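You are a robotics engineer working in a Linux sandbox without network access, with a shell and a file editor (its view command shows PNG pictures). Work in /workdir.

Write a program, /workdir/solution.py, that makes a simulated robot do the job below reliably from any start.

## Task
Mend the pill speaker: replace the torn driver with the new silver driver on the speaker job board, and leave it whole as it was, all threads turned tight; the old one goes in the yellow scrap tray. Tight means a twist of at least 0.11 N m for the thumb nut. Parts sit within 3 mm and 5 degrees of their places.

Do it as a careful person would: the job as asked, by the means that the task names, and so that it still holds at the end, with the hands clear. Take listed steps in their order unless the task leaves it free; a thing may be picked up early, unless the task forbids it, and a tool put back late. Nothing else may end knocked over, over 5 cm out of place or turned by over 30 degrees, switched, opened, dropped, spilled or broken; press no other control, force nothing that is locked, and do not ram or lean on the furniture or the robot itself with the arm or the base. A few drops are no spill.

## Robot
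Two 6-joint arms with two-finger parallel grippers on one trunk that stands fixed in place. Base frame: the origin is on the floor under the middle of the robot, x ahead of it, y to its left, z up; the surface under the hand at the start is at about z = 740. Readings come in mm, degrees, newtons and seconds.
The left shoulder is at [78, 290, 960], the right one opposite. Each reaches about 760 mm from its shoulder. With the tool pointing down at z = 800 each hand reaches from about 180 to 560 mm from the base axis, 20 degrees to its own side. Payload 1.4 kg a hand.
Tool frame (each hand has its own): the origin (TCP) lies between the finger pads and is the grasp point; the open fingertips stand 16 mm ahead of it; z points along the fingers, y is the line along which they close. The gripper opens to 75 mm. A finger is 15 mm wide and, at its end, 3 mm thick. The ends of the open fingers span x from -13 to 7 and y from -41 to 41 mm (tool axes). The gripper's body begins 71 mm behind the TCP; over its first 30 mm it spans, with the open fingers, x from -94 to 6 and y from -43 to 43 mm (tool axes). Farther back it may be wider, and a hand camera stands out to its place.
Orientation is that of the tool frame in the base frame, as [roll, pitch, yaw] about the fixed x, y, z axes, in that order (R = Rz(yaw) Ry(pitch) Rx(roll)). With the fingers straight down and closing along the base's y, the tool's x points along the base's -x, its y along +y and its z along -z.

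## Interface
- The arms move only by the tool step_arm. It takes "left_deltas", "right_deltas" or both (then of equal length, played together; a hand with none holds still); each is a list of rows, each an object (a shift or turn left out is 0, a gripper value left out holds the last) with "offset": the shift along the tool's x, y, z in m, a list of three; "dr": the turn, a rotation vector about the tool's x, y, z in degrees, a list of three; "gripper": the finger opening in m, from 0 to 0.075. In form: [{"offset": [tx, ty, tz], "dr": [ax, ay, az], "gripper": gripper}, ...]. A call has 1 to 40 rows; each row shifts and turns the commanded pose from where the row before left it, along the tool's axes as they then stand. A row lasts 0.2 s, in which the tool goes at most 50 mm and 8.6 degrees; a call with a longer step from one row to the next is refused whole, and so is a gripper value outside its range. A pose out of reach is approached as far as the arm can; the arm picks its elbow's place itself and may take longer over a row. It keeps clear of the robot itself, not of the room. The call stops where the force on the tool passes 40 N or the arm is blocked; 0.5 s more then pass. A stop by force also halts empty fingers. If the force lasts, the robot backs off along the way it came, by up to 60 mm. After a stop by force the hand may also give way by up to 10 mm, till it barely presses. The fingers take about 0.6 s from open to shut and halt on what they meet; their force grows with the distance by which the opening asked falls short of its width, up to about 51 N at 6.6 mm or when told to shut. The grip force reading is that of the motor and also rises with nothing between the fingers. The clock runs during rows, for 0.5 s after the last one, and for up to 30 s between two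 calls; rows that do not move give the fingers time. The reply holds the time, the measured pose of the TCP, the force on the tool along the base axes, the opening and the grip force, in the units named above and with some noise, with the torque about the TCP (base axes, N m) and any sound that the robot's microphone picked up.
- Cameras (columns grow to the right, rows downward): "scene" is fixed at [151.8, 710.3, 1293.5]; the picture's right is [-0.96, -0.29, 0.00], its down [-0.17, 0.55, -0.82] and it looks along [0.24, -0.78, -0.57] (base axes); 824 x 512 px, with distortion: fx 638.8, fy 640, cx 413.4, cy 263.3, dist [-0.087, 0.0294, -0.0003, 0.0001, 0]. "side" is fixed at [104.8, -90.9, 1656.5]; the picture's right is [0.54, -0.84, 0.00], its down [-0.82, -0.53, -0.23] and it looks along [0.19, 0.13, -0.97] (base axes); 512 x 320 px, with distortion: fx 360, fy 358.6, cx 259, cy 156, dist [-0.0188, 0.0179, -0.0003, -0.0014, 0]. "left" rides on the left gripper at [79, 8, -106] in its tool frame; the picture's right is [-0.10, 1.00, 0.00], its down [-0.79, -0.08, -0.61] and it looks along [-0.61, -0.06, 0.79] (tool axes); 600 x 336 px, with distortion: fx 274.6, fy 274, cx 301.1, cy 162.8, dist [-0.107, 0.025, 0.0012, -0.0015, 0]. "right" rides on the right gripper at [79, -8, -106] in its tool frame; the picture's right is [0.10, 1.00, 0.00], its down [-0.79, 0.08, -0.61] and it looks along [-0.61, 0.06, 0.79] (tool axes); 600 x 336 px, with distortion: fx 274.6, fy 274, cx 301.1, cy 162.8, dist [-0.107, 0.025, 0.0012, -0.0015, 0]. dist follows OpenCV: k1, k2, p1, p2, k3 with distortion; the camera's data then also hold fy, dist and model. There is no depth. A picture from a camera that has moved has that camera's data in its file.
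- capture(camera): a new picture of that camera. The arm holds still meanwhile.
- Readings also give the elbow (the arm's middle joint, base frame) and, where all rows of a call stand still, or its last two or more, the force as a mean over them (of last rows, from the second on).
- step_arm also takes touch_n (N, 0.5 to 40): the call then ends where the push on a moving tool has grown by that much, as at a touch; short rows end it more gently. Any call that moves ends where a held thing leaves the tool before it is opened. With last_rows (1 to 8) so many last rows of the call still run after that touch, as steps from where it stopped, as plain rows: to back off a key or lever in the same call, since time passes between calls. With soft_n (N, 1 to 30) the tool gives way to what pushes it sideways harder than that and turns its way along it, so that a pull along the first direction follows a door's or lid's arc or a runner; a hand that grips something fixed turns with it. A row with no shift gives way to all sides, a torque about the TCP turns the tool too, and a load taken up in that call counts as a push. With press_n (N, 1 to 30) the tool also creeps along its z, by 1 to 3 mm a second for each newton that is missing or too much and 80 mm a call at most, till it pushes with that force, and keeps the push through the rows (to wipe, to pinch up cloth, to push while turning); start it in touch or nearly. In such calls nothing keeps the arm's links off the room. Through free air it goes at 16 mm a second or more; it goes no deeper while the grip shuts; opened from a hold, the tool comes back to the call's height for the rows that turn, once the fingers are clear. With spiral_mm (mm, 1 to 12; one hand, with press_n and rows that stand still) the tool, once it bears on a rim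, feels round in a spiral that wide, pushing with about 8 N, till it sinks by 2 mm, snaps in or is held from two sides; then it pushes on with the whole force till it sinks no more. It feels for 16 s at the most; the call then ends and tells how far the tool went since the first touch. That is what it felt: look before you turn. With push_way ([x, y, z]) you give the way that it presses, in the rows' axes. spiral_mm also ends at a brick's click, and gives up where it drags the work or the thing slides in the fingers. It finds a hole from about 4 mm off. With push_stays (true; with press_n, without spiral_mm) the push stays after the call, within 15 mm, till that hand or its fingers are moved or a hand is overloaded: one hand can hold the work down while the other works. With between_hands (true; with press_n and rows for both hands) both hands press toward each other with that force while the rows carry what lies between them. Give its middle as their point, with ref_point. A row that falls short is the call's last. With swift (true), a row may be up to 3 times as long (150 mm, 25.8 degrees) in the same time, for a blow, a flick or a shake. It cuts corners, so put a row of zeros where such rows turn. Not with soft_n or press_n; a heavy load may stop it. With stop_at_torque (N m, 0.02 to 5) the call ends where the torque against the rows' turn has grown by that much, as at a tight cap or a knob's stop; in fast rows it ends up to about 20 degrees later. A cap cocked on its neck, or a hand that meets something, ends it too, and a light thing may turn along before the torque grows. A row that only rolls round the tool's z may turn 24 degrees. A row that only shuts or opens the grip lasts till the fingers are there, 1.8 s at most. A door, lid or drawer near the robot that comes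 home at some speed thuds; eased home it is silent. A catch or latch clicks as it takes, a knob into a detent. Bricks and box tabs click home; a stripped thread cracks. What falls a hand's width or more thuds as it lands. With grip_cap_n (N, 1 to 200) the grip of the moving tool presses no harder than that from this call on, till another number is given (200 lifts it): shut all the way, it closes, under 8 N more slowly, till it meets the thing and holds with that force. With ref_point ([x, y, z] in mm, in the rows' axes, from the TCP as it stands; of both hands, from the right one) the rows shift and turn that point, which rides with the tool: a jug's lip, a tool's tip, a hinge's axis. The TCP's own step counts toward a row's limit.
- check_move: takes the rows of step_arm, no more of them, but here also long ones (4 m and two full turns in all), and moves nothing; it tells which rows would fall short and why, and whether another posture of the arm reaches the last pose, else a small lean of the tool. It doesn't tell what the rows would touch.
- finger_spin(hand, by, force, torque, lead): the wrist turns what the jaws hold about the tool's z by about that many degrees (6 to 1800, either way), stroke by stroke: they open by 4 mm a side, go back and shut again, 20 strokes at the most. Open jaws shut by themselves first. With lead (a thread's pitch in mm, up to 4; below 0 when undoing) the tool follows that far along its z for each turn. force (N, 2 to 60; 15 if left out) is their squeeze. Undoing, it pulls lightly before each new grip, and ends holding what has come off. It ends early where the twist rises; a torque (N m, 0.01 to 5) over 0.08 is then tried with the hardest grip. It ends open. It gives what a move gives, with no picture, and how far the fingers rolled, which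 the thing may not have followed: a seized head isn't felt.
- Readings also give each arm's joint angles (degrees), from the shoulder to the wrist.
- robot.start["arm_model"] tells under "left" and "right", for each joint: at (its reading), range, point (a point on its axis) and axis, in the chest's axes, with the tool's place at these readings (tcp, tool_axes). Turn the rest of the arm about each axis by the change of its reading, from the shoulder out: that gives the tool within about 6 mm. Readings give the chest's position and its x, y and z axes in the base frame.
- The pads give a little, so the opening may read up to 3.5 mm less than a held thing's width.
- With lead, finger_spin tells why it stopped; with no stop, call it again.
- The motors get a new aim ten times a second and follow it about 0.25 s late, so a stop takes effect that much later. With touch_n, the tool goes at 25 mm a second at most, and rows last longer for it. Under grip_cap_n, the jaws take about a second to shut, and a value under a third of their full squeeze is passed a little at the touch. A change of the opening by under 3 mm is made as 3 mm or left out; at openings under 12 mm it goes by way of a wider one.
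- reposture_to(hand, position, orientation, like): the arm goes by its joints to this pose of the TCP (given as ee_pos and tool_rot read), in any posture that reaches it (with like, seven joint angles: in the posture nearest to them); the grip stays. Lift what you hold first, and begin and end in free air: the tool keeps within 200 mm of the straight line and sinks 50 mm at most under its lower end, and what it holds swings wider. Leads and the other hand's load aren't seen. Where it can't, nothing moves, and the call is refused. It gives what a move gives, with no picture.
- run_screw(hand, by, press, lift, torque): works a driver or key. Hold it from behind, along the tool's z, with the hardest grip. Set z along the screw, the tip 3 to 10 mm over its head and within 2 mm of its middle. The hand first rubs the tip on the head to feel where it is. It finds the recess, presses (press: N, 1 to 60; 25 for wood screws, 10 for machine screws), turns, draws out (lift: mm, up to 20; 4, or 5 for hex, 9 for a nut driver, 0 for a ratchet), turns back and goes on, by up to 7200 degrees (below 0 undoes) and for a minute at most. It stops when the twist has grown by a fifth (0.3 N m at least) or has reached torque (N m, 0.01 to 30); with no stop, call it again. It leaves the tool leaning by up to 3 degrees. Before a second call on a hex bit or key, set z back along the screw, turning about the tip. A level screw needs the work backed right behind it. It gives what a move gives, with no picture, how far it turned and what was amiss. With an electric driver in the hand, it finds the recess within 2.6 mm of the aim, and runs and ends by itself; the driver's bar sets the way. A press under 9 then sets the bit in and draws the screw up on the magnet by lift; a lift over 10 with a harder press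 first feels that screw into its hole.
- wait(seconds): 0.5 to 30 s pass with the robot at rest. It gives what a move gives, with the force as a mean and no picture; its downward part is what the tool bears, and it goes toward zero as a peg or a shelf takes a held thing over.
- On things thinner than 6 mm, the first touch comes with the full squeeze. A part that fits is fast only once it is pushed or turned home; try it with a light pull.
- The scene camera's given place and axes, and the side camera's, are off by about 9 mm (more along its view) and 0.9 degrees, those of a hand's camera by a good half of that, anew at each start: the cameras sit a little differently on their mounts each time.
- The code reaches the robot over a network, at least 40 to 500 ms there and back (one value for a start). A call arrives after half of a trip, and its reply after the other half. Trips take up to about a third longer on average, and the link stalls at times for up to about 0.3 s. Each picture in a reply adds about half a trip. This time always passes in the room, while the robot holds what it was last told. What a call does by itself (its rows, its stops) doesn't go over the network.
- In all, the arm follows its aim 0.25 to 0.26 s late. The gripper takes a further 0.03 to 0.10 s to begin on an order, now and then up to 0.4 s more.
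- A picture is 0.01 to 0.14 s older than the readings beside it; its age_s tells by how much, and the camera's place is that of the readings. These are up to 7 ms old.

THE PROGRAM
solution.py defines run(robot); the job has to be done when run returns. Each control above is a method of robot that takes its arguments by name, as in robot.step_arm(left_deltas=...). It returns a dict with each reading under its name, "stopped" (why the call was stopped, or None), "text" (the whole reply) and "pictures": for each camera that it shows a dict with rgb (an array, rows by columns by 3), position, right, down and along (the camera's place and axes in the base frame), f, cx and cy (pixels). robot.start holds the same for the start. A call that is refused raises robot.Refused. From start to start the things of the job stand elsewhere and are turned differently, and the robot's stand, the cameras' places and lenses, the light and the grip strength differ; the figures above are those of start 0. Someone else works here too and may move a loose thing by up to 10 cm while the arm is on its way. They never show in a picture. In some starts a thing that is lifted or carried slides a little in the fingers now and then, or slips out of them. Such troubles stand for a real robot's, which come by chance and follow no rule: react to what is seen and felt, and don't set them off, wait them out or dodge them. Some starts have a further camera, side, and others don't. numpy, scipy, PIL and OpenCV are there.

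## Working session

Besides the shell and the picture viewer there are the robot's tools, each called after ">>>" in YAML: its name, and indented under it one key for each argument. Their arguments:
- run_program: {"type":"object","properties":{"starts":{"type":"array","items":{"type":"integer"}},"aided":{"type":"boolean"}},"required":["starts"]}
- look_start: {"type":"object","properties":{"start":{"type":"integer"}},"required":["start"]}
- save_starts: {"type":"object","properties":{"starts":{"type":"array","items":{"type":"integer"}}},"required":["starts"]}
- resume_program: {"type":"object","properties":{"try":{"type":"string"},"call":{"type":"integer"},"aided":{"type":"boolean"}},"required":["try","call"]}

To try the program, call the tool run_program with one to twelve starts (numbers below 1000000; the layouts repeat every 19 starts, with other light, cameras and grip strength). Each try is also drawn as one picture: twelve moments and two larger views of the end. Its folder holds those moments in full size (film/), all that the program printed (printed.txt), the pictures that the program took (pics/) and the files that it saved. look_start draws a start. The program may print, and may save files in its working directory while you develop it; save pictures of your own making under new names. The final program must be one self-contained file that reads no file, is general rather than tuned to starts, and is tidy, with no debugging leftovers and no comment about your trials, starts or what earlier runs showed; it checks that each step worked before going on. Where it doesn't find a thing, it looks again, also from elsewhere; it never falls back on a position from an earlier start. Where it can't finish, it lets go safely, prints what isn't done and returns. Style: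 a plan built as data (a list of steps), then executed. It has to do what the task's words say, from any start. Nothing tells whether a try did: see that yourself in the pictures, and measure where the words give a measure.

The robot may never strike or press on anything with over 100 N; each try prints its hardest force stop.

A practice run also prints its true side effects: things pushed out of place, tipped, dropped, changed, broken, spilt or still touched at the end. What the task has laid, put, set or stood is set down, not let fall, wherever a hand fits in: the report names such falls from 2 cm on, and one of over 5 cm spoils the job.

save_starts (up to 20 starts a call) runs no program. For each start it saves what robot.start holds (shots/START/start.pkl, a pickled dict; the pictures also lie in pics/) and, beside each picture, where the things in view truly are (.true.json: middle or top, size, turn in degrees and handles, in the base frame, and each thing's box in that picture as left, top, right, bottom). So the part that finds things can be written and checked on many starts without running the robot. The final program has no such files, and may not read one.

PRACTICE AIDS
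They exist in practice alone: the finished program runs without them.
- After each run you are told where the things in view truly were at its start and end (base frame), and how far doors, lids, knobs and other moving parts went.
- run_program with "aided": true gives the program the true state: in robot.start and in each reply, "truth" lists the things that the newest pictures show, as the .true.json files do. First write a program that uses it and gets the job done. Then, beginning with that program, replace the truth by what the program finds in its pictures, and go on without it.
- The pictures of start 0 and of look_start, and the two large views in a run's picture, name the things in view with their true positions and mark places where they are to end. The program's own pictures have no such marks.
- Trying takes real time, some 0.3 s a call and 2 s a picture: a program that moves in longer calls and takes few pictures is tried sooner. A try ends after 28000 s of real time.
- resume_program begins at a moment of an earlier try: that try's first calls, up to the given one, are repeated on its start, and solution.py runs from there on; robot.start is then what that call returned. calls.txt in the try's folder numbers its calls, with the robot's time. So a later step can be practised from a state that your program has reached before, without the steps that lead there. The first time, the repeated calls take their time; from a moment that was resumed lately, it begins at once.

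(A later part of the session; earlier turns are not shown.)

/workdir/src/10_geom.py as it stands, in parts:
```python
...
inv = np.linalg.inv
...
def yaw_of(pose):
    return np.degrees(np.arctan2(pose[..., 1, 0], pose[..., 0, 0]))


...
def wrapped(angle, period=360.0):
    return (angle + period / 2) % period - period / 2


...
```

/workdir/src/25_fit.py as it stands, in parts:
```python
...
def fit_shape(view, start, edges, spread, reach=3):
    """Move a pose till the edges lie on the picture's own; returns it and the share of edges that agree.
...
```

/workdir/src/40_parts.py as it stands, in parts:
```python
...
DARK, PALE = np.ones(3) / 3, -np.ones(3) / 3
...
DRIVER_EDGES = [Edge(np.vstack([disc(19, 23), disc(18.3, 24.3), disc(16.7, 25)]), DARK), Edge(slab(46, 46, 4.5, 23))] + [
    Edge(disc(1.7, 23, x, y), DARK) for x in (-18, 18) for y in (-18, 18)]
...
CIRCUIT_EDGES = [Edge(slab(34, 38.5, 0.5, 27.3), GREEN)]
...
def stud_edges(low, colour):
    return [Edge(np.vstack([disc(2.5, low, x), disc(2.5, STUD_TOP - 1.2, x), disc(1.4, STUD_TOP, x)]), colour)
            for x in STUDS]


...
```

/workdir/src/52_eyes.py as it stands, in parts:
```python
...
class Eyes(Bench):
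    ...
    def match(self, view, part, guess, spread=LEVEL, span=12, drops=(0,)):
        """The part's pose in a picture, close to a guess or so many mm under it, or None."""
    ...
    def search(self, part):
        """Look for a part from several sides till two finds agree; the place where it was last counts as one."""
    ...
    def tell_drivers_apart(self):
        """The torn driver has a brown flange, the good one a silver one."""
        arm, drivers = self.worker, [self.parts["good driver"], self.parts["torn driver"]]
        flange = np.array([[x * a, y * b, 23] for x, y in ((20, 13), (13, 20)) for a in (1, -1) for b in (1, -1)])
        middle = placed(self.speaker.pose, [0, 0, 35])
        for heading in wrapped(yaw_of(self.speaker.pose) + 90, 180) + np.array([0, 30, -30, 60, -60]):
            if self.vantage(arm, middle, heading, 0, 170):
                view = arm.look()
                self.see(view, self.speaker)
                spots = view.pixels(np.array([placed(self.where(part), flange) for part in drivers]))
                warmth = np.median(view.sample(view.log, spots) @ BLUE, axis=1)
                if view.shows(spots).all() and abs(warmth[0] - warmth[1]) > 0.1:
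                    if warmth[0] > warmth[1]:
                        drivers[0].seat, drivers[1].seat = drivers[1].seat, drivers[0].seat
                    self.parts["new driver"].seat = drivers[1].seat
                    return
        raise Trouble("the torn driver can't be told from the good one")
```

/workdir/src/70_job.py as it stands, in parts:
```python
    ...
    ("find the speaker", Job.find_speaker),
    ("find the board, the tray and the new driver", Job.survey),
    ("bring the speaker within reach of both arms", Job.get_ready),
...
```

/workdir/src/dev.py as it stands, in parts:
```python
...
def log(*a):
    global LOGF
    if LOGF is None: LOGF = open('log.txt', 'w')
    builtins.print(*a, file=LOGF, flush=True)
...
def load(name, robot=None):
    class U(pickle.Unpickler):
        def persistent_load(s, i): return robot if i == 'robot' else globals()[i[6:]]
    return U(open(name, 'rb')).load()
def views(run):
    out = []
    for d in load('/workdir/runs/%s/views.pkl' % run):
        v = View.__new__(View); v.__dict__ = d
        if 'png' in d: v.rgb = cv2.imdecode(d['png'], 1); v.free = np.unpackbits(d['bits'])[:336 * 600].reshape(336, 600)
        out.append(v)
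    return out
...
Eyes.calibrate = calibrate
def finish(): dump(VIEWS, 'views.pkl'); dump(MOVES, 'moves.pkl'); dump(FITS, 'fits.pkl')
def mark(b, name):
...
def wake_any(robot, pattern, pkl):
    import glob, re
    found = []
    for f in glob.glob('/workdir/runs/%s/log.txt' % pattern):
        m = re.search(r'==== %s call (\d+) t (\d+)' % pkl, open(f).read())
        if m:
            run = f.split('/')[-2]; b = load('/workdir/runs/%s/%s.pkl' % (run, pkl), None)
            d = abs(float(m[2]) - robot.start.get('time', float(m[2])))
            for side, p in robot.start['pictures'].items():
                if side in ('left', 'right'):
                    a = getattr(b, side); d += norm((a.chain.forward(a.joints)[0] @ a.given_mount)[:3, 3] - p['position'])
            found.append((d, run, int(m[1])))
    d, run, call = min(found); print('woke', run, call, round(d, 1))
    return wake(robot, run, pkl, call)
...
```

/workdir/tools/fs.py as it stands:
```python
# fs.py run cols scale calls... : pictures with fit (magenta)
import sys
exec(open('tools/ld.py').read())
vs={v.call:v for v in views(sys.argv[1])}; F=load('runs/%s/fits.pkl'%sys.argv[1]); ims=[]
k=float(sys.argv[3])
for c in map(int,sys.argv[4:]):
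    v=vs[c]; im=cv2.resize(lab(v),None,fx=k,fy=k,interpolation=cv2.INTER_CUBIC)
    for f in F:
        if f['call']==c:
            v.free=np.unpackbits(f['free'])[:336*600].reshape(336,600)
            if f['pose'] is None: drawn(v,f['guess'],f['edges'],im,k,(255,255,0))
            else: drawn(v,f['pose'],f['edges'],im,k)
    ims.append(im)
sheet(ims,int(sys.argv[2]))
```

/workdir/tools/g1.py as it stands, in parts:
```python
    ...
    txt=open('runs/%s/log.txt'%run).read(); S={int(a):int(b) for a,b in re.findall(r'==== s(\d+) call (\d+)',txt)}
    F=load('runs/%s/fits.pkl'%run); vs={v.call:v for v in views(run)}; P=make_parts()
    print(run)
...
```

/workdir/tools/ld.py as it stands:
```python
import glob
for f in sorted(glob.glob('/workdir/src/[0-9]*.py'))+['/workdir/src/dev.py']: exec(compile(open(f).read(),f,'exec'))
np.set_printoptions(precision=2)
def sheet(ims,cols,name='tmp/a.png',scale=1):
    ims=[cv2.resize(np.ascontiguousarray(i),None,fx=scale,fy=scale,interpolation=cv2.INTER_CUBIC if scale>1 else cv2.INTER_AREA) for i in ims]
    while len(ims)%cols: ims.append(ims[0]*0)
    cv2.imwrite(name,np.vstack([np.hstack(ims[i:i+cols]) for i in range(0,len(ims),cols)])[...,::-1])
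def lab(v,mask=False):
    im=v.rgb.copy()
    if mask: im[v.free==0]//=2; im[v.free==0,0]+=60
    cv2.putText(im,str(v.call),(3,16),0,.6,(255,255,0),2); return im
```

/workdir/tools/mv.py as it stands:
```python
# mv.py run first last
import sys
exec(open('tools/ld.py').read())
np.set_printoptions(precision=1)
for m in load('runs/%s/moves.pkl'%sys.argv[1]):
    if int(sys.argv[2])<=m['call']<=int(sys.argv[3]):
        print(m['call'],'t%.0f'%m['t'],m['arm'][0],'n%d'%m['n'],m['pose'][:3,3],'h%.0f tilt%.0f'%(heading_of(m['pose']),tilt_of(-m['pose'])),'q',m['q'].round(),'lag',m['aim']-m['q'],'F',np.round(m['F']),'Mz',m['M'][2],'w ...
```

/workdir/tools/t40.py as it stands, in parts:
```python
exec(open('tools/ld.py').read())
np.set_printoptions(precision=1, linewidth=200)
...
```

View /workdir/tmp/a.png

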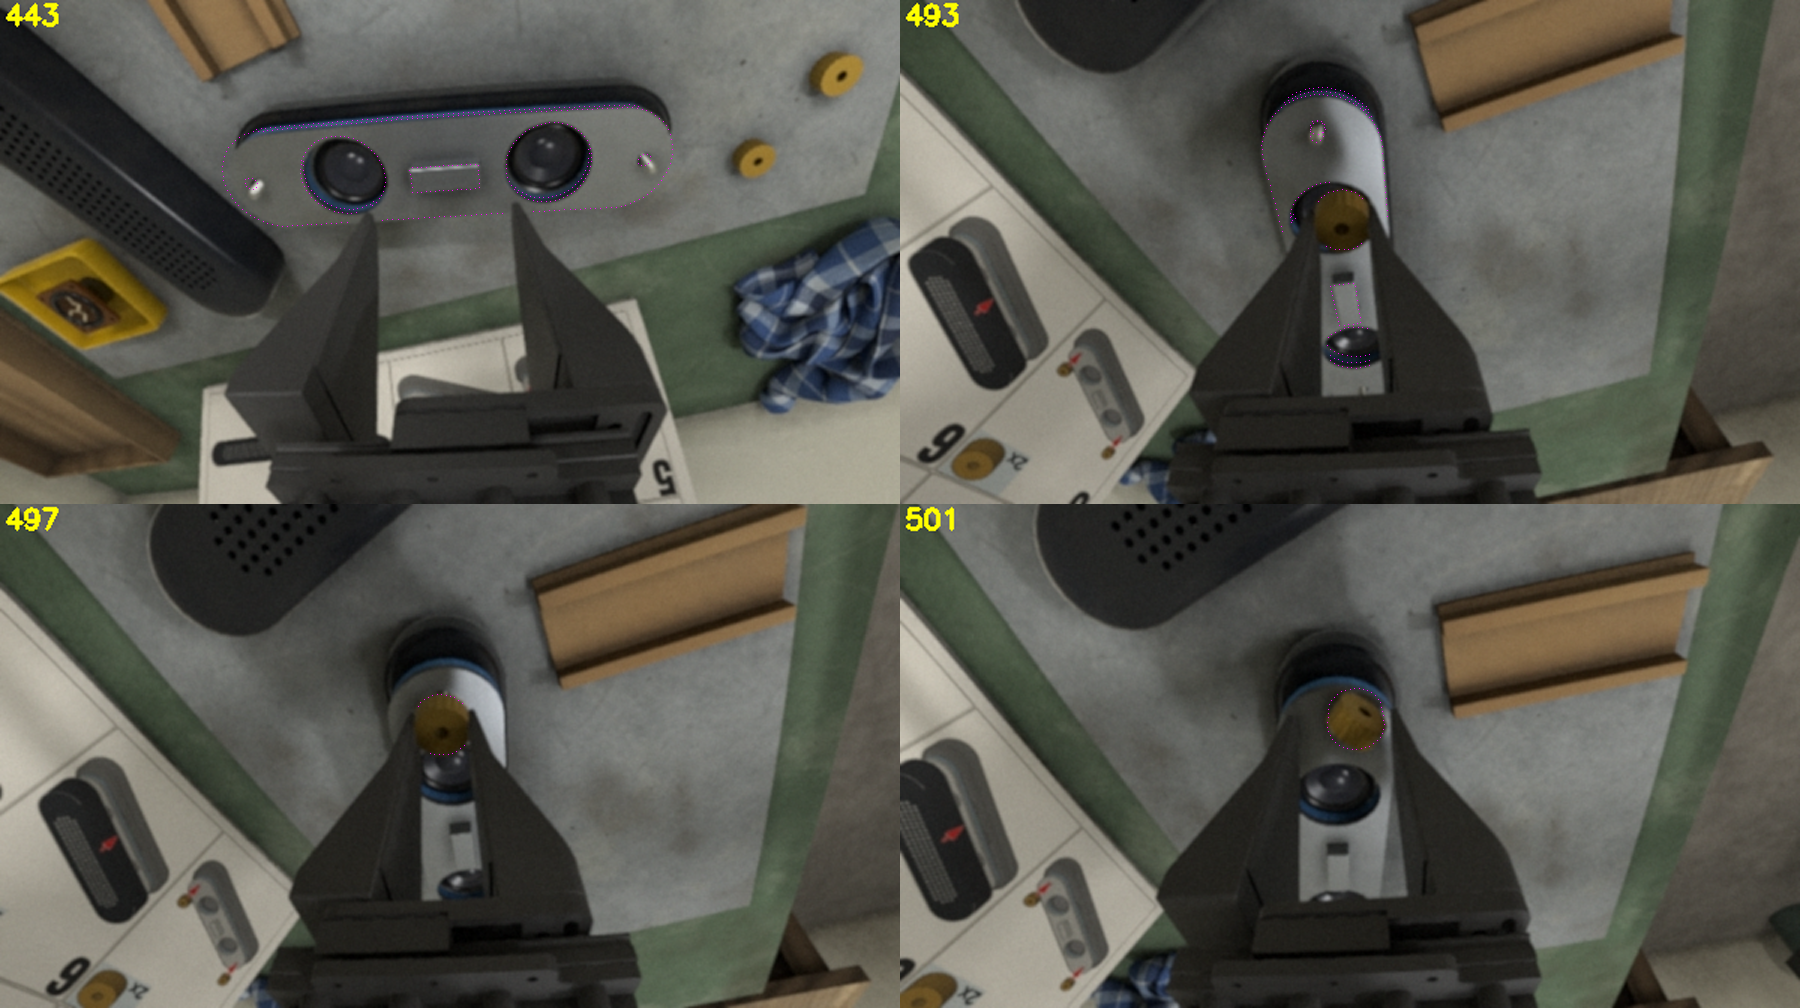

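```bash
cd /workdir && cat > tools/t41.py <<'EOF'
import glob,re,sys
for f in sorted(glob.glob('runs/06[0-9]_start*/log.txt')+glob.glob('runs/05[5-9]_start*/log.txt')):
    L=open(f).read().split('\n')
    for i,l in enumerate(L):
        m=re.match(r'  fit c\d+ t\d+ (gasket|plate)',l)
        if not m: continue
        name=m[1]; hs=[]; sp=None; out=None
        for k in L[i+1:i+40]:
            w=re.search(r'wiggle (\S+) dz (\S+) h (\S+)',k)
            if w: hs.append(w[3])
            w=re.search(r' [lr] speaker  \[(.*?)\]',k)
            if w: sp=w[1].split()[2]
            w=re.search(r' [lr] %s  \[(.*?)\] \S+ d \[(.*?)\] ag (\S+)'%name,k)
            if w and hs: out=w
            if k.startswith('    T:'):
                t=re.search(name+r' \[(.*?)\] \S+ (\d+)',k)
                if out and t: print(f[5:-8],name,'true',t[1].split()[2],t[2],'| spk z',sp,'z',out[1].split()[2],'d',' '.join(out[2].split()),'ag',out[3],'| h',' '.join(hs))
                break
EOF
python tools/t41.py | sort -k2,2 -s | cut -c1-170 | head -70
```

```text
055_start1 gasket true 787.0 0 | spk z 747.4 z 785.6 d 0.7 2.3 2.5 -1.6 -1.1 -0.5 ag 0.81 | h 10.9 7.6 4.3 2.9 0.8 0.9 0.9 0.7
055_start10 gasket true 787.0 0 | spk z 747.4 z 785.9 d -1. 0.3 2.8 -1.7 0.1 -0.2 ag 0.88 | h 2.5 2.3 2.0 1.1 1.0
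055_start10 gasket true 787.0 0 | spk z 747.4 z 785.9 d -1. 0.3 2.8 -1.7 0.1 -0.2 ag 0.88 | h 2.5 2.3 2.0 1.1 1.0
055_start15 gasket true 787.0 0 | spk z 748.2 z 785.4 d 1. 0.6 1.5 1.3 0.9 0.1 ag 0.82 | h 9.5 10.0 4.1 1.1 0.6 0.6 0.5 0.6
055_start17 gasket true 787.0 0 | spk z 748.2 z 785.6 d 1.2 0.8 1.7 -0.5 1. -0.2 ag 0.85 | h 19.3 16.9 16.8 15.2 14.6 13.2 11.4 11.4 11.3 11.3 11.2 3.9 2.1 1.2 1.2 1.2 1.
055_start18 gasket true 787.0 0 | spk z 748.3 z 786.1 d 0.8 -0.7 2.1 0.7 1.5 -0. ag 0.86 | h 20.5 20.5 15.4 13.3 12.6 11.0 11.0 10.9 10.9 10.6 2.4 2.5 1.0 0.8 0.8
067_start19 gasket true 787.0 0 | spk z 749. z 785.9 d 0.7 0.8 1.2 1.4 0.1 0.5 ag 0.82 | h 2.3 1.8 1.0 0.8 0.9
067_start20 gasket true 789.0 1 | spk z 747.1 z 787.1 d -1. 1.1 4.2 -2.5 -0.6 0.3 ag 0.88 | h 3.2 2.1 2.0 1.8 2.3
067_start21 gasket true 789.0 1 | spk z 748.5 z 787.1 d 0.2 -0. 2.9 -0.3 1.1 -0. ag 0.94 | h 11.5 9.2 8.9 9.2 8.9 8.9 15.9 15.3 11.5 11.1 9.8 9.8 9.6 9.0 9.3 8.7 5.0 2.8 
067_start22 gasket true 787.0 0 | spk z 748.4 z 786.3 d -0.4 0.8 2.1 -1.9 -0.4 -0.3 ag 0.94 | h 0.8 0.1 -0.1 0.0 0.1
067_start23 gasket true 787.0 0 | spk z 747.8 z 786.1 d -0.7 -0.6 2.7 0.3 1.5 0.1 ag 0.84 | h 3.0 1.8 1.6 1.6 1.4
067_start24 gasket true 787.0 0 | spk z 747.9 z 785.6 d 0.8 0.2 2. 0.7 1.1 0.2 ag 0.82 | h 9.2 5.0 3.9 1.0 0.9 0.7 0.5 0.5 0.4
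067_start29 gasket true 787.0 0 | spk z 748.2 z 786. d -1.5 0.8 2.1 -1.4 0.7 -0.1 ag 0.92 | h 19.2 19.5 12.2 7.9 6.1 1.2 0.7 0.6 0.9 0.5 0.7
067_start32 gasket true 789.0 1 | spk z 748.7 z 787. d -1.5 0.9 2.6 -2.1 -0.7 -0. ag 0.87 | h 1.2 0.6 0.5 0.5 0.6
067_start33 gasket true 789.0 1 | spk z 748.1 z 787. d 1.2 0.9 3.2 0.3 1.3 -0. ag 0.88 | h 2.1 2.2 3.0 3.1 3.0
067_start35 gasket true 787.0 0 | spk z 748.3 z 785.7 d 0.7 -0.1 1.7 1.4 1.2 0.3 ag 0.86 | h 3.9 4.0 3.8 2.4 2.0
055_start1 plate true 796.0 0 | spk z 748.6 z 789.3 d -0.1 -0.5 -0. -0.2 -1. 0. ag 0.65 | h 0.3 -0.9 -0.4 -1.0 -1.0
055_start10 plate true 796.0 0 | spk z 748.7 z 790.4 d 0.5 1.8 1. -0.2 -1.3 -0. ag 0.58 | h -0.4 -0.5 -0.6 -0.8 -0.8
055_start15 plate true 796.0 0 | spk z 748.7 z 789.7 d 0.6 0.4 0.3 -0.4 -0.9 -0.1 ag 0.58 | h -0.3 -0.3 -0.5 -0.5 -0.4
055_start17 plate true 796.0 0 | spk z 748.9 z 789.4 d -0.5 0.1 -0.2 0.5 -1.1 -0.5 ag 0.69 | h 0.1 0.1 -0.1 -0.1 -0.4
055_start18 plate true 796.0 0 | spk z 748.7 z 789.7 d -0.5 -0.2 0.3 -0.3 -1.3 -0.3 ag 0.66 | h 0.3 0.3 0.1 0.3 0.1
067_start19 plate true 796.0 0 | spk z 748.7 z 789.4 d 0.9 1.7 -0. -0.1 -1.2 0.3 ag 0.68 | h 0.2 0.0 0.1 0.2 0.1
067_start20 plate true 798.0 3 | spk z 749.5 z 792.5 d -1.7 3.8 2.3 -1.9 -2.3 -0.9 ag 0.46 | h 11.8 12.0 12.1 4.2 1.8 -0.0 -0.1 -0.5 -0.7
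067_start21 plate true 796.0 0 | spk z 751. z 789.9 d 0.5 1.8 -1.8 0.4 -0.7 -0.2 ag 0.59 | h -0.9 -1.3 -1.3 -1.1 -2.5
067_start22 plate true 796.0 0 | spk z 748.5 z 790.4 d -0.4 0. 1.2 -0. -1.1 0.1 ag 0.54 | h -0.0 0.0 -0.1 0.0 0.0
067_start23 plate true 796.0 0 | spk z 748.5 z 789.2 d 0.8 0.5 0. -0. -1.2 -0.2 ag 0.68 | h -0.0 0.0 -0.1 0.2 -0.3
067_start24 plate true 796.0 0 | spk z 748.9 z 789.5 d 0.4 0.2 -0.1 0.2 -1.3 0.2 ag 0.65 | h -0.3 -0.6 -0.6 -0.3 -0.5
067_start29 plate true 796.0 0 | spk z 748.9 z 790.2 d -0.5 1.3 0.6 -0.4 -1.1 -0. ag 0.76 | h 0.2 -0.4 -0.3 0.5 -0.4
067_start32 plate true 796.0 0 | spk z 750.6 z 792.4 d -3.6 0.9 1. 0.6 -1.3 1. ag 0.49 | h -2.7 -2.6 -2.4 -2.7 -2.6
067_start33 plate true 796.0 0 | spk z 749.3 z 789.1 d -0.2 0.2 -0.9 0.6 -0.9 0. ag 0.58 | h 0.2 -1.0 -1.2 -1.2 -1.1
067_start35 plate true 796.0 0 | spk z 747.8 z 789.6 d -0.8 -0.9 1. 0. -1.5 -0.1 ag 0.62 | h -0.1 -0.2 -0.7 -0.5 -0.5
```

```bash
cd /workdir; cat > tools/t42.py <<'EOF'
exec(open('tools/ld.py').read())
import re
ims=[]
for s in (19,20,21,22,23,24,29,32,33,35):
    run='067_start%d'%s
    L=open('runs/%s/log.txt'%run).read()
    seg=L[L.index('==== s12'):L.index('==== s13')]
    c=int(re.findall(r'c(\d+) [lr] speaker',seg)[-1])
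    seg0=L[L.index('==== s11'):L.index('==== s12')]
    c0=int(re.findall(r'c(\d+) [lr] new driver  ',seg0)[-1])
    b=load('runs/%s/s12.pkl'%run); F=load('runs/%s/fits.pkl'%run); V={v.call:v for v in views(run)}
    f=[f for f in F if f['call']==c and f['name']=='speaker'][0]; v=V[c]; v.free=np.unpackbits(f['free'])[:336*600].reshape(336,600)
    sp=f['pose']
    st,ag=fit_shape(v,sp,CIRCUIT_EDGES+stud_edges(37,PALE),(3,3,0.01,0.01,0.01,1.5),3)
    out=[]
    for n in ('good driver','new driver'):
        p=b.parts[n]
        d,a=fit_shape(v,sp@p.seat,DRIVER_EDGES,(3,3,0.01,0.01,0.01,3),3)
        m=inv(st@p.seat)@d
        out.append('%s %s yaw %.1f ag %.2f'%(n[:4],m[:2,3].round(1),wrapped(yaw_of(m),90),a))
    print(s,c,'studs ag %.2f'%ag,*out)
EOF
python tools/t42.py
```

```text
19 367 studs ag 0.69 good [-0.2 -0.2] yaw 0.0 ag 0.95 new  [-0.5 -0.5] yaw 0.4 ag 0.72
20 397 studs ag 0.76 good [ 0.6 -1.1] yaw 0.1 ag 0.90 new  [-0.3 -0.6] yaw 0.5 ag 0.96
21 410 studs ag 0.65 good [ 0.4 -0.5] yaw 0.0 ag 0.96 new  [-0.3  0.4] yaw 0.4 ag 0.72
22 424 studs ag 0.92 good [ 0.3 -0.9] yaw -0.5 ag 0.94 new  [-0.1 -0.7] yaw -0.4 ag 0.91
23 374 studs ag 0.86 good [0.4 0.2] yaw -0.5 ag 0.98 new  [-0.5  0. ] yaw -0.2 ag 0.91
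24 357 studs ag 0.75 good [0.2 0.6] yaw 0.3 ag 0.98 new  [-0.4  0.7] yaw -0.3 ag 0.73
29 514 studs ag 0.68 good [ 0.3 -0.2] yaw 0.5 ag 0.84 new  [0.  0.1] yaw -0.3 ag 0.96
32 367 studs ag 0.68 good [ 0.  -0.4] yaw -0.3 ag 0.86 new  [ 0.  -0.7] yaw 0.2 ag 0.95
33 349 studs ag 0.90 good [ 0.2 -0.4] yaw 0.2 ag 0.92 new  [-0.3  0.1] yaw -0.7 ag 0.75
35 396 studs ag 0.80 good [-0.  0.] yaw 0.8 ag 0.96 new  [-0.5 -0.4] yaw -0.5 ag 0.75
```

```bash
cd /workdir && cat > tools/t43.py <<'EOF'
exec(open('tools/ld.py').read())
import re,glob
np.set_printoptions(precision=1)
for f in sorted(glob.glob('runs/067_start*/log.txt')+glob.glob('runs/055_start*/log.txt')):
    L=open(f).read(); M=load(f.replace('log.txt','moves.pkl'))
    for m in re.finditer(r'insert c(\d+) t\d+ \w+ \[ ?-?92.8', L):
        c=int(m[1]); seg=L[m.start():m.start()+1500]
        sp=re.search(r'speaker  \[(.*?)\]',seg); hd=re.findall(r'nut \(held\)  \[.*?\] \S+ d \[(.*?)\] ag (\S+)',seg)[:2]
        ms=[x for x in M if c<x['call']<c+25]
        k=[i for i,x in enumerate(ms) if 'start_nut/stroke' in x['who']]
        if not k or not sp: continue
        j=[i for i,x in enumerate(ms) if 'onward' in x['who']][0]; k=k[0]
        print(f[5:-8],'spk %s'%sp[1].split()[2],'held',[(h[0].split()[2],h[1]) for h in hd],'z',[round(float(x['pose'][2,3]),1) for x in ms[j:k+3]],'w',[x['w'] for x in ms[j-1:k+1]],'Fz',round(ms[j]['F'][2]-ms[j-1]['F'][2]))
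EOF
python tools/t43.py | sed "s/'//g" | cut -c1-220
```

```text
055_start1 spk 749.5 held [(-1.9, 0.72), (0.6, 0.88)] z [816.6, 813.1, 815.1, 814.3] w [18.6, 18.6, 18.9] Fz 1
055_start1 spk 749.3 held [(-0.6, 0.88), (-0.7, 0.76)] z [814.3, 814.6, 816.9, 816.4] w [18.9, 18.9, 19.0] Fz 2
055_start10 spk 748.6 held [(-0.6, 0.88), (0.3, 0.92)] z [813.7, 813.1, 815.2, 815.3] w [18.5, 18.5, 18.7] Fz 3
055_start10 spk 749. held [(-0.6, 0.96), (-0.2, 0.96)] z [814.4, 813.3, 816.0, 815.8] w [19.9, 19.9, 19.9] Fz 0
055_start15 spk 749.1 held [(-0.6, 0.76), (0.2, 0.72)] z [813.3, 813.2, 820.7, 819.5] w [19.4, 18.6, 19.0] Fz 1
055_start15 spk 749.6 held [(-0.4, 0.88), (-0.5, 0.84)] z [814.0, 813.4, 817.7, 816.8] w [19.8, 19.8, 19.8] Fz 3
055_start17 spk 748.9 held [(-0.3, 0.88), (-0.1, 0.84)] z [813.9, 812.8, 817.9, 816.8] w [19.7, 19.7, 19.7] Fz 3
055_start17 spk 749.5 held [(-0.4, 0.92), (-0.1, 0.88)] z [814.2, 813.3, 817.1, 816.6] w [19.9, 19.9, 19.9] Fz 3
055_start18 spk 749.2 held [(-0.4, 0.80), (-0.2, 0.84)] z [817.5, 813.5, 817.6, 816.6] w [19.5, 19.5, 19.0] Fz 3
055_start18 spk 749. held [(-0.2, 0.88), (-0.2, 0.84)] z [813.6, 813.3, 817.3, 817.0] w [19.5, 19.4, 18.9] Fz 3
067_start19 spk 749.4 held [(-0.2, 0.84), (-0.5, 0.88)] z [818.9, 817.9, 813.4, 813.4, 815.4, 815.7] w [19.6, 19.6, 19.6, 19.4, 19.4] Fz 4
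067_start19 spk 749.5 held [(-0.5, 0.96), (-0.3, 0.92)] z [813.6, 812.9, 817.6, 817.0] w [19.9, 19.9, 19.9] Fz 2
067_start20 spk 750.6 held [(-0.9, 0.56), (0.6, 0.80)] z [817.0, 817.5, 817.1, 814.9] w [19.1, 18.5, 18.9] Fz 6
067_start21 spk 748.8 held [(-0.7, 0.81), (-0.5, 0.92)] z [813.6, 813.9, 816.5, 815.8] w [18.6, 18.6, 18.6] Fz 3
067_start21 spk 748.8 held [(-0.9, 0.92), (-0.7, 0.88)] z [813.8, 813.6, 818.3, 817.8] w [18.6, 18.6, 18.9] Fz 3
067_start22 spk 748.6 held [(-0.5, 0.80), (0.6, 0.84)] z [812.7, 812.9, 818.3, 817.3] w [19.5, 19.4, 19.0] Fz 4
067_start22 spk 748.9 held [(-0.4, 0.92), (-0.3, 0.88)] z [817.7, 813.1, 815.3, 814.7] w [19.7, 19.7, 18.9] Fz 3
067_start23 spk 749.1 held [(-0.1, 0.92), (-0.2, 0.92)] z [818.4, 818.0, 818.0, 818.2, 812.7, 812.5, 817.7, 817.0] w [18.8, 18.8, 18.8, 18.8, 18.8, 18.8, 19.1] Fz 4
067_start23 spk 748.8 held [(-0.2, 0.92), (-0.3, 0.84)] z [812.2, 812.0, 817.6, 816.7] w [18.6, 18.6, 19.1] Fz 2
067_start24 spk 748.8 held [(-0.3, 0.88), (-0.2, 0.80)] z [818.8, 818.8, 813.7, 813.6, 818.6, 817.4] w [19.8, 19.8, 19.8, 19.8, 19.6] Fz 5
067_start24 spk 749.2 held [(-0.3, 0.88), (-0.4, 0.80)] z [813.4, 812.8, 817.4, 816.3] w [18.6, 18.6, 18.8] Fz 1
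067_start29 spk 749.1 held [(-0.2, 0.84), (-0.2, 0.84)] z [813.2, 813.3, 816.7, 816.2] w [18.9, 18.9, 19.0] Fz 4
067_start32 spk 749.5 held [(-0.5, 0.80), (-0.4, 0.76)] z [816.5, 812.8, 816.7, 816.1] w [18.7, 18.7, 19.1] Fz 3
067_start33 spk 748.4 held [(-0.5, 0.92), (0.4, 0.88)] z [812.1, 812.5, 817.0, 816.0] w [20.1, 20.1, 19.7] Fz 2
067_start33 spk 749. held [(-0.3, 1.00), (-0.2, 0.96)] z [813.2, 813.7, 815.8, 815.0] w [20.1, 20.1, 20.1] Fz 2
067_start35 spk 748.6 held [(-6.3, 0.68), (0.3, 0.72)] z [818.6, 819.2, 815.4, 814.2] w [18.6, 18.6, 18.9] Fz 1
```

```bash
cd /workdir && sed -n 66,128p runs/067_start30/log.txt | cut -c1-150 | grep -v "^    ->\|search\|survey\|reset"; python tools/mv.py 067_start30 172 215 | cut -c1-180
```

```text
      c168 r grille (held) NONE
      c175 r grille  [472.9 145.2 749.2] 91.2 d [ 0.2 -0.8  0.2 -0.1 -0.2  0. ] ag 0.00
    T: housing [353.0, 193.0, 776.0] -74.0 0; silv [422.0, 287.0, 762.0] -58.0 0; gasket [353.0, 193.0, 787.0] -74.0 0; plate [353.0, 193.0, 796.0] -7
==== s05 call 175 t 342 cpu 85
# unscrew the first thumb nut
  reallot c175 t342
  unscrew c175 t342 first nut
      c178 l speaker  [352.9 194.9 749.8] 106.9 d [-1.1 -1.   0.8  0.1 -0.2  0.3] ag 0.62
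      c180 l first nut  [326.8 284.5 794.8] 106.9 d [1.  0.9 0.  0.  0.  0. ] ag 0.90
      c184 l first nut  [327.5 285.8 795.3] 106.9 d [0.7 1.3 0.  0.  0.  0. ] ag 0.94
      c187 l first nut  [328.3 286.5 795.8] 106.9 d [0.9 0.7 0.  0.  0.  0. ] ag 0.98
      c190 l first nut  [328.3 286.6 796.3] 106.9 d [0. 0. 0. 0. 0. 0.] ag 0.94
      c193 l first nut  [328.5 286.5 796.8] 106.9 d [ 0.2 -0.   0.   0.   0.   0. ] ag 0.94
      c196 l first nut  [328.4 286.5 797.2] 106.9 d [-0.1  0.  -0.   0.   0.   0. ] ag 0.94
      c199 l first nut  [328.2 286.5 797.7] 106.9 d [-0.2 -0.1 -0.   0.   0.   0. ] ag 0.98
      c202 l first nut  [327.9 286.7 798.2] 106.9 d [-0.3  0.2 -0.   0.   0.   0. ] ag 0.90
      c205 l first nut  [327.9 286.7 798.7] 106.9 d [ 0. -0.  0.  0.  0.  0.] ag 1.00
      c208 l first nut  [328.2 286.6 799.2] 106.9 d [ 0.3 -0.1  0.   0.   0.   0. ] ag 0.92
      c211 l first nut  [328.2 286.8 799.6] 106.9 d [-0.1  0.2  0.   0.   0.   0. ] ag 0.96
  comes_off c212 t442 left first nut
      c213 l speaker  [355.1 196.  750. ] 107.7 d [-0.2 -2.   1.   0.2 -0.1  0.8] ag 0.78
   ! 214 step_arm stopped in row 7 (left hand): the held thing left the tool; the commanded pose is now the measured one ['stopped in row 7 (left hand
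   TROUBLE the left arm stopped in row 7 (left hand): the held thing left the tool  @ take_out:1944/unscrew:1862/comes_off:1843/move:678/send:2139/sen
  regroup c214 t445
      c221 l grille  [472.6 146.3 749.7] 91.1 d [-0.3  1.1  0.7  0.1 -0.1 -0.1] ag 0.00
  reallot c244 t487
  unscrew c244 t487 first nut
      c247 l speaker  [353.2 195.8 749.7] 106.8 d [ 1.7  0.8  0.7  0.1 -0.2  0.4] ag 0.65
      c249 l first nut  [328.1 285.1 799.9] 106.8 d [1.8 0.6 0.  0.  0.  0. ] ag 0.90
  comes_off c251 t508 left first nut
      c252 l speaker NONE [365.1 207.5 749.2] 101.9 d [10.2 11.1  0.2 -0.  -0.  -4.8] ag 0.23
   TROUBLE the speaker isn't where it was  @ take_out:1944/unscrew:1862/comes_off:1841/see:1235
  regroup c252 t508
      c264 l grille  [537.7 180.  752.6] 89.6 d [65.1 33.8  3.6  1.6 -1.3 -1.5] ag 0.00
      c266 l grille  [537.6 180.2 752.3] 89.5 d [65.  33.9  3.3  1.3 -1.6 -1.6] ag 0.00
  choose_place c289 t564
  reallot c289 t564
  unscrew c289 t564 first nut
      c292 l speaker  [402.9 239.8 750.4] 154.2 d [-1.4 -0.1  1.4  0.1 -0.   0.1] ag 0.76
      c294 l first nut  [320.7 279.9 800.4] 154.2 d [ 1.4 -0.2  0.   0.   0.   0. ] ag 0.93
   ! 296 step_arm stopped in row 12 (left hand): the held thing left the tool; the commanded pose is now the measured one ['stopped in row 12 (left ha
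   TROUBLE the left arm stopped in row 12 (left hand): the held thing left the tool  @ take_out:1944/unscrew:1861/stroke:1808/send:2139/send:659
==== end call 296 t 586 cpu 107
172 t339 r n5 [473.2 104.6 777. ] h91 tilt48 q [ 37.  59.  70.  16.  53. -39.] lag [ 0.2  0.  -0.5 -0.1  0.1  0. ] F [ 4.  3. -0.] Mz 0.03 w 68.6 set_aside/put/let_go 
173 t341 r n6 [475.5 106.7 817.7] h91 tilt49 q [ 37.  55.  68.  21.  53. -39.] lag [ 0.2 -1.8 -1.2  1.3  0.1  0.1] F [ 0. -0. -4.] Mz -0.03 w 68.6 put/let_go 
174 t342 r n2 [474.5 105.6 825.7] h91 tilt49 q [ 37.  54.  68.  23.  53. -39.] lag [ 0.2 -1.6 -1.8  1.5  0.1  0.1] F [-0.  0. -3.] Mz -0.03 w 74.5 put/let_go 
176 t352 r n23 [ 270.3 -320.3  958.8] h0 tilt0 q [ -5.  -5. 114.  70.  91.  -3.] lag [-0.4  0.5 -1.5  0.9  0.3 -0.7] F [-2.  1. -2.] Mz -0.01 w 74.5 travel/park/cross 
177 t354 l n6 [332.6 284.4 859.3] h-3 tilt1 q [  2.  17. 113.  51.  87.  -0.] lag [ 0.6  0.7 -0.2 -0.6 -0.2  1. ] F [-4.  1.  0.] Mz -0.06 w 35.7 over_nut/travel/cross 
179 t358 l n17 [326.  284.5 839. ] h-111 tilt0 q [ 12.   9. 130.  45.  87. -99.] lag [ 0.7 -1.   0.7 -0.6  0.8 -0.6] F [ 5. -0. -1.] Mz 0.08 w 35.7 unscrew/over_nut 
181 t360 l n5 [327.6 284.9 813.9] h-112 tilt0 q [  11.   12.  132.   38.   88. -100.] lag [ 0.6  0.9  0.5 -0.5  0.7  0.1] F [ 0. -0.  3.] Mz 0.04 w 35.7 unscrew/over_nut 
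182 t364 l n15 [328.3 283.6 813.6] h104 tilt1 q [ -7.  13. 132.  38.  87.  98.] lag [ 0.6 -1.1  0.9 -0.5  1.3  2.1] F [2. 1. 1.] Mz -0.03 w 18.5 unscrew/stroke 
183 t368 l n15 [325.9 285.4 813.3] h-110 tilt0 q [ 11.  13. 132.  38.  87. -99.] lag [ 0.2 -1.1  0.5 -0.3 -0.3 -1. ] F [ 4.  0. -1.] Mz 0.02 w 35.7 unscrew/swing_back/stroke 
185 t372 l n15 [328.4 284.7 814.3] h104 tilt0 q [ -6.  13. 132.  38.  88.  98.] lag [ 0.6 -0.9  0.8 -0.4  0.6  1.9] F [3. 2. 0.] Mz -0.07 w 18.5 unscrew/stroke 
186 t376 l n15 [328.9 286.8 814.3] h-110 tilt0 q [ 11.  13. 131.  39.  87. -99.] lag [ 0.3 -1.2  0.8 -0.5 -0.2 -0.6] F [ 3. -2. -2.] Mz 0.07 w 35.7 unscrew/swing_back/stroke 
188 t380 l n15 [328.3 284.  814.8] h104 tilt0 q [ -6.  12. 132.  38.  88.  98.] lag [ 0.7 -1.   1.  -0.3  0.8  2.3] F [ 4.  0. -0.] Mz -0.07 w 19.2 unscrew/stroke 
189 t383 l n15 [329.6 287.6 814.7] h-110 tilt0 q [ 11.  13. 131.  39.  87. -99.] lag [ 0.3 -1.4  1.  -0.6 -0.2 -0.7] F [ 4. -1. -1.] Mz 0.04 w 36.4 unscrew/swing_back/stroke 
191 t387 l n15 [328.7 283.4 815.1] h104 tilt1 q [ -6.  12. 132.  38.  88.  99.] lag [ 0.6 -1.1  1.1 -0.3  0.6  2.1] F [3. 1. 0.] Mz -0.09 w 19.9 unscrew/stroke 
192 t391 l n15 [328.5 286.9 814.9] h-110 tilt0 q [ 11.  13. 132.  39.  87. -99.] lag [ 0.2 -1.3  0.8 -0.4 -0.3 -0.9] F [ 5. -1. -1.] Mz 0.05 w 35.7 unscrew/swing_back/stroke 
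194 t395 l n15 [328.4 284.2 815.2] h105 tilt1 q [ -6.  12. 132.  38.  88.  99.] lag [ 0.7 -1.2  1.1 -0.2  0.2  1.9] F [4. 2. 1.] Mz -0.09 w 19.9 unscrew/stroke 
195 t399 l n15 [328.1 287.8 815.9] h-110 tilt0 q [ 11.  12. 131.  39.  87. -99.] lag [ 0.3 -1.2  0.9 -0.7 -0.3 -0.7] F [ 4. -2. -1.] Mz 0.03 w 36.0 unscrew/swing_back/stroke 
197 t403 l n15 [328.2 283.  816.1] h104 tilt1 q [ -6.  12. 132.  38.  88.  99.] lag [ 0.7 -0.9  0.9  0.1  0.4  2. ] F [ 4.  1. -0.] Mz -0.05 w 18.5 unscrew/stroke 
198 t407 l n15 [327.9 287.7 816.1] h-110 tilt0 q [ 11.  12. 131.  39.  87. -99.] lag [ 0.4 -1.1  0.8 -0.7 -0.3 -0.6] F [ 3. -1. -0.] Mz 0.01 w 35.7 unscrew/swing_back/stroke 
200 t411 l n15 [328.1 283.6 816.6] h105 tilt1 q [ -6.  12. 132.  38.  88.  99.] lag [ 0.8 -1.   1.   0.   0.2  1.8] F [ 4.  2. -1.] Mz -0.04 w 19.2 unscrew/stroke 
201 t414 l n15 [327.  287.2 815.4] h-110 tilt0 q [ 11.  12. 132.  39.  87. -99.] lag [ 0.4 -1.2  0.7 -0.5 -0.3 -0.9] F [ 3. -1. -1.] Mz 0.04 w 36.0 unscrew/swing_back/stroke 
203 t419 l n15 [327.4 283.9 816.2] h105 tilt1 q [ -6.  11. 133.  38.  89. 100.] lag [ 0.8 -1.1  0.9  0.1 -0.2  1.6] F [ 4.  3. -0.] Mz -0.05 w 19.9 unscrew/stroke 
204 t423 l n15 [327.7 286.6 815.9] h-110 tilt0 q [ 11.  12. 132.  39.  87. -99.] lag [ 0.2 -1.1  0.4 -0.  -0.3 -0.6] F [ 4. -1. -1.] Mz 0.05 w 35.7 unscrew/swing_back/stroke 
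206 t427 l n15 [327.4 284.1 816.5] h105 tilt1 q [ -6.  12. 132.  38.  89. 100.] lag [ 0.9 -1.4  1.4 -0.2 -0.4  1.8] F [5. 2. 0.] Mz -0.12 w 19.9 unscrew/stroke 
207 t430 l n15 [327.7 287.6 817.7] h-110 tilt0 q [ 11.  12. 131.  39.  87. -99.] lag [ 0.4 -1.1  0.6 -0.4 -0.3 -0.8] F [ 5. -1. -1.] Mz 0.04 w 36.0 unscrew/swing_back/stroke 
209 t435 l n15 [327.5 282.3 818.2] h105 tilt2 q [ -5.  11. 133.  38.  89. 100.] lag [ 0.8 -0.9  1.1  0.2 -0.2  1.9] F [4. 2. 0.] Mz -0.09 w 18.9 unscrew/stroke 
210 t438 l n15 [326.9 286.2 818.1] h-110 tilt1 q [ 11.  12. 131.  39.  87. -99.] lag [ 0.3 -1.   0.6 -0.6 -0.2 -0.9] F [ 4. -1. -1.] Mz 0.06 w 35.7 unscrew/swing_back/stroke 
212 t442 l n15 [327.2 284.3 818.3] h105 tilt2 q [ -6.  11. 133.  38.  89. 100.] lag [ 0.9 -1.   1.2  0.  -0.6  1.8] F [3. 2. 0.] Mz -0.07 w 18.9 unscrew/stroke 
214 t445 l n7 [327.7 285.3 840.8] h105 tilt2 q [ -6.   8. 130.  44.  89. 100.] lag [0. 0. 0. 0. 0. 0.] F [-1. -0. -1.] Mz -0.02 w 17.5 comes_off stopped in row 7 (left hand): the h
```

```bash
cd /workdir && python tools/mv.py 067_start30 245 262 | cut -c1-190; python tools/mv.py 067_start30 289 296 | cut -c1-190; python tools/fs.py 067_start30 2 1.5 213 249 252 264 2>&1 | tail -1
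```

```text
245 t495 r n13 [ 272.3 -319.8  961.1] h0 tilt0 q [ -5.  -5. 113.  70.  91.  -2.] lag [-0.6  0.5 -0.8  0.7  0.3 -0.8] F [-4.  1. -2.] Mz -0.06 w 74.5 travel/park/cross 
246 t497 l n6 [329.2 283.5 864.7] h-3 tilt0 q [  3.  17. 113.  53.  88.  -0.] lag [ 0.3  0.4  0.  -0.9 -0.5  0.7] F [-3.  1.  0.] Mz -0.07 w 35.7 over_nut/travel/cross 
248 t502 l n17 [325.4 283.9 843.6] h-111 tilt0 q [ 11.   8. 129.  46.  88. -99.] lag [-0.3 -1.   0.6 -0.6  0.6 -1.3] F [ 4. -2. -1.] Mz 0.02 w 35.7 unscrew/over_nut 
250 t504 l n5 [327.8 284.2 818.5] h-112 tilt0 q [  11.   12.  132.   39.   88. -100.] lag [-0.3  0.9  0.3 -0.4  0.5 -0.8] F [ 0. -1.  2.] Mz 0.03 w 35.7 unscrew/over_nut 
251 t508 l n15 [320.7 281.3 817.4] h103 tilt1 q [ -6.  12. 132.  40.  88.  98.] lag [-0.2 -0.7  0.2 -1.8  0.5  1.8] F [3. 2. 0.] Mz -0.1 w 18.9 unscrew/stroke 
254 t510 l n1 [320.1 282.2 817.4] h104 tilt1 q [ -6.  12. 132.  41.  88.  98.] lag [ 0.1  0.1 -0.1 -0.   0.  -0.2] F [-0. -0.  0.] Mz 0.04 w 32.5 free_hands/grip 
256 t512 l n4 [320.5 281.5 838.9] h104 tilt2 q [ -6.   9. 129.  46.  88.  98.] lag [-0.1 -1.  -0.6  0.3  0.1 -0.1] F [-0.  0. -3.] Mz -0.03 w 32.5 free_hands/rise 
257 t517 l n21 [323.9 206.6 917. ] h-19 tilt0 q [ 18.  15. 102.  65.  87.  -1.] lag [ 0.2  1.1 -1.   0.4 -0.6 -0.8] F [-5.  2. -1.] Mz 0.08 w 74.9 vantage/travel/cross 
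259 t521 l n11 [303.3 164.8 917.2] h31 tilt0 q [ 21.  10. 108.  64.  88.  52.] lag [ 0.3 -0.9  0.6 -0.4  0.4  0.8] F [ 6. -1.  0.] Mz -0.08 w 74.9 vantage/travel/cross 
261 t526 l n18 [334.5 253.2 916.2] h-69 tilt0 q [ 15.  11. 108.  64.  88. -53.] lag [-0.2 -1.2  0.8 -0.4  0.7 -0.8] F [ 5. -2.  1.] Mz 0.09 w 74.9 vantage/travel/cross 
290 t573 r n13 [ 268.7 -324.3  960.8] h-0 tilt0 q [ -6.  -5. 114.  70.  91.  -3.] lag [ 0.3  1.  -1.3  0.5  0.4 -0.1] F [-4.  1. -2.] Mz -0.05 w 74.5 travel/park/cross 
291 t575 l n6 [321.  281.4 861.2] h-4 tilt0 q [  3.  16. 115.  52.  87.  -0.] lag [ 0.6  0.5  0.6 -0.4 -0.4  0.8] F [1. 0. 2.] Mz -0.02 w 36.0 over_nut/travel/cross 
293 t580 l n17 [319.6 279.  845.1] h-112 tilt0 q [ 13.   7. 130.  46.  88. -99.] lag [-0.3 -0.9  0.8 -0.5  0.5 -1.1] F [ 4. -1. -1.] Mz 0.07 w 36.0 unscrew/over_nut 
295 t582 l n5 [321.7 279.6 820.3] h-112 tilt0 q [ 13.  10. 133.  39.  88. -99.] lag [-0.2  0.9  0.6 -0.5  0.4 -0.7] F [ 0. -1.  2.] Mz 0.03 w 36.0 unscrew/over_nut 
296 t586 l n15 [312.  267.2 822.1] h71 tilt3 q [ -4.  15. 127.  42.  85.  67.] lag [0. 0. 0. 0. 0. 0.] F [-1. -1.  0.] Mz 0.04 w 15.7 unscrew/stroke stopped in row 12 (left hand): the held t
```

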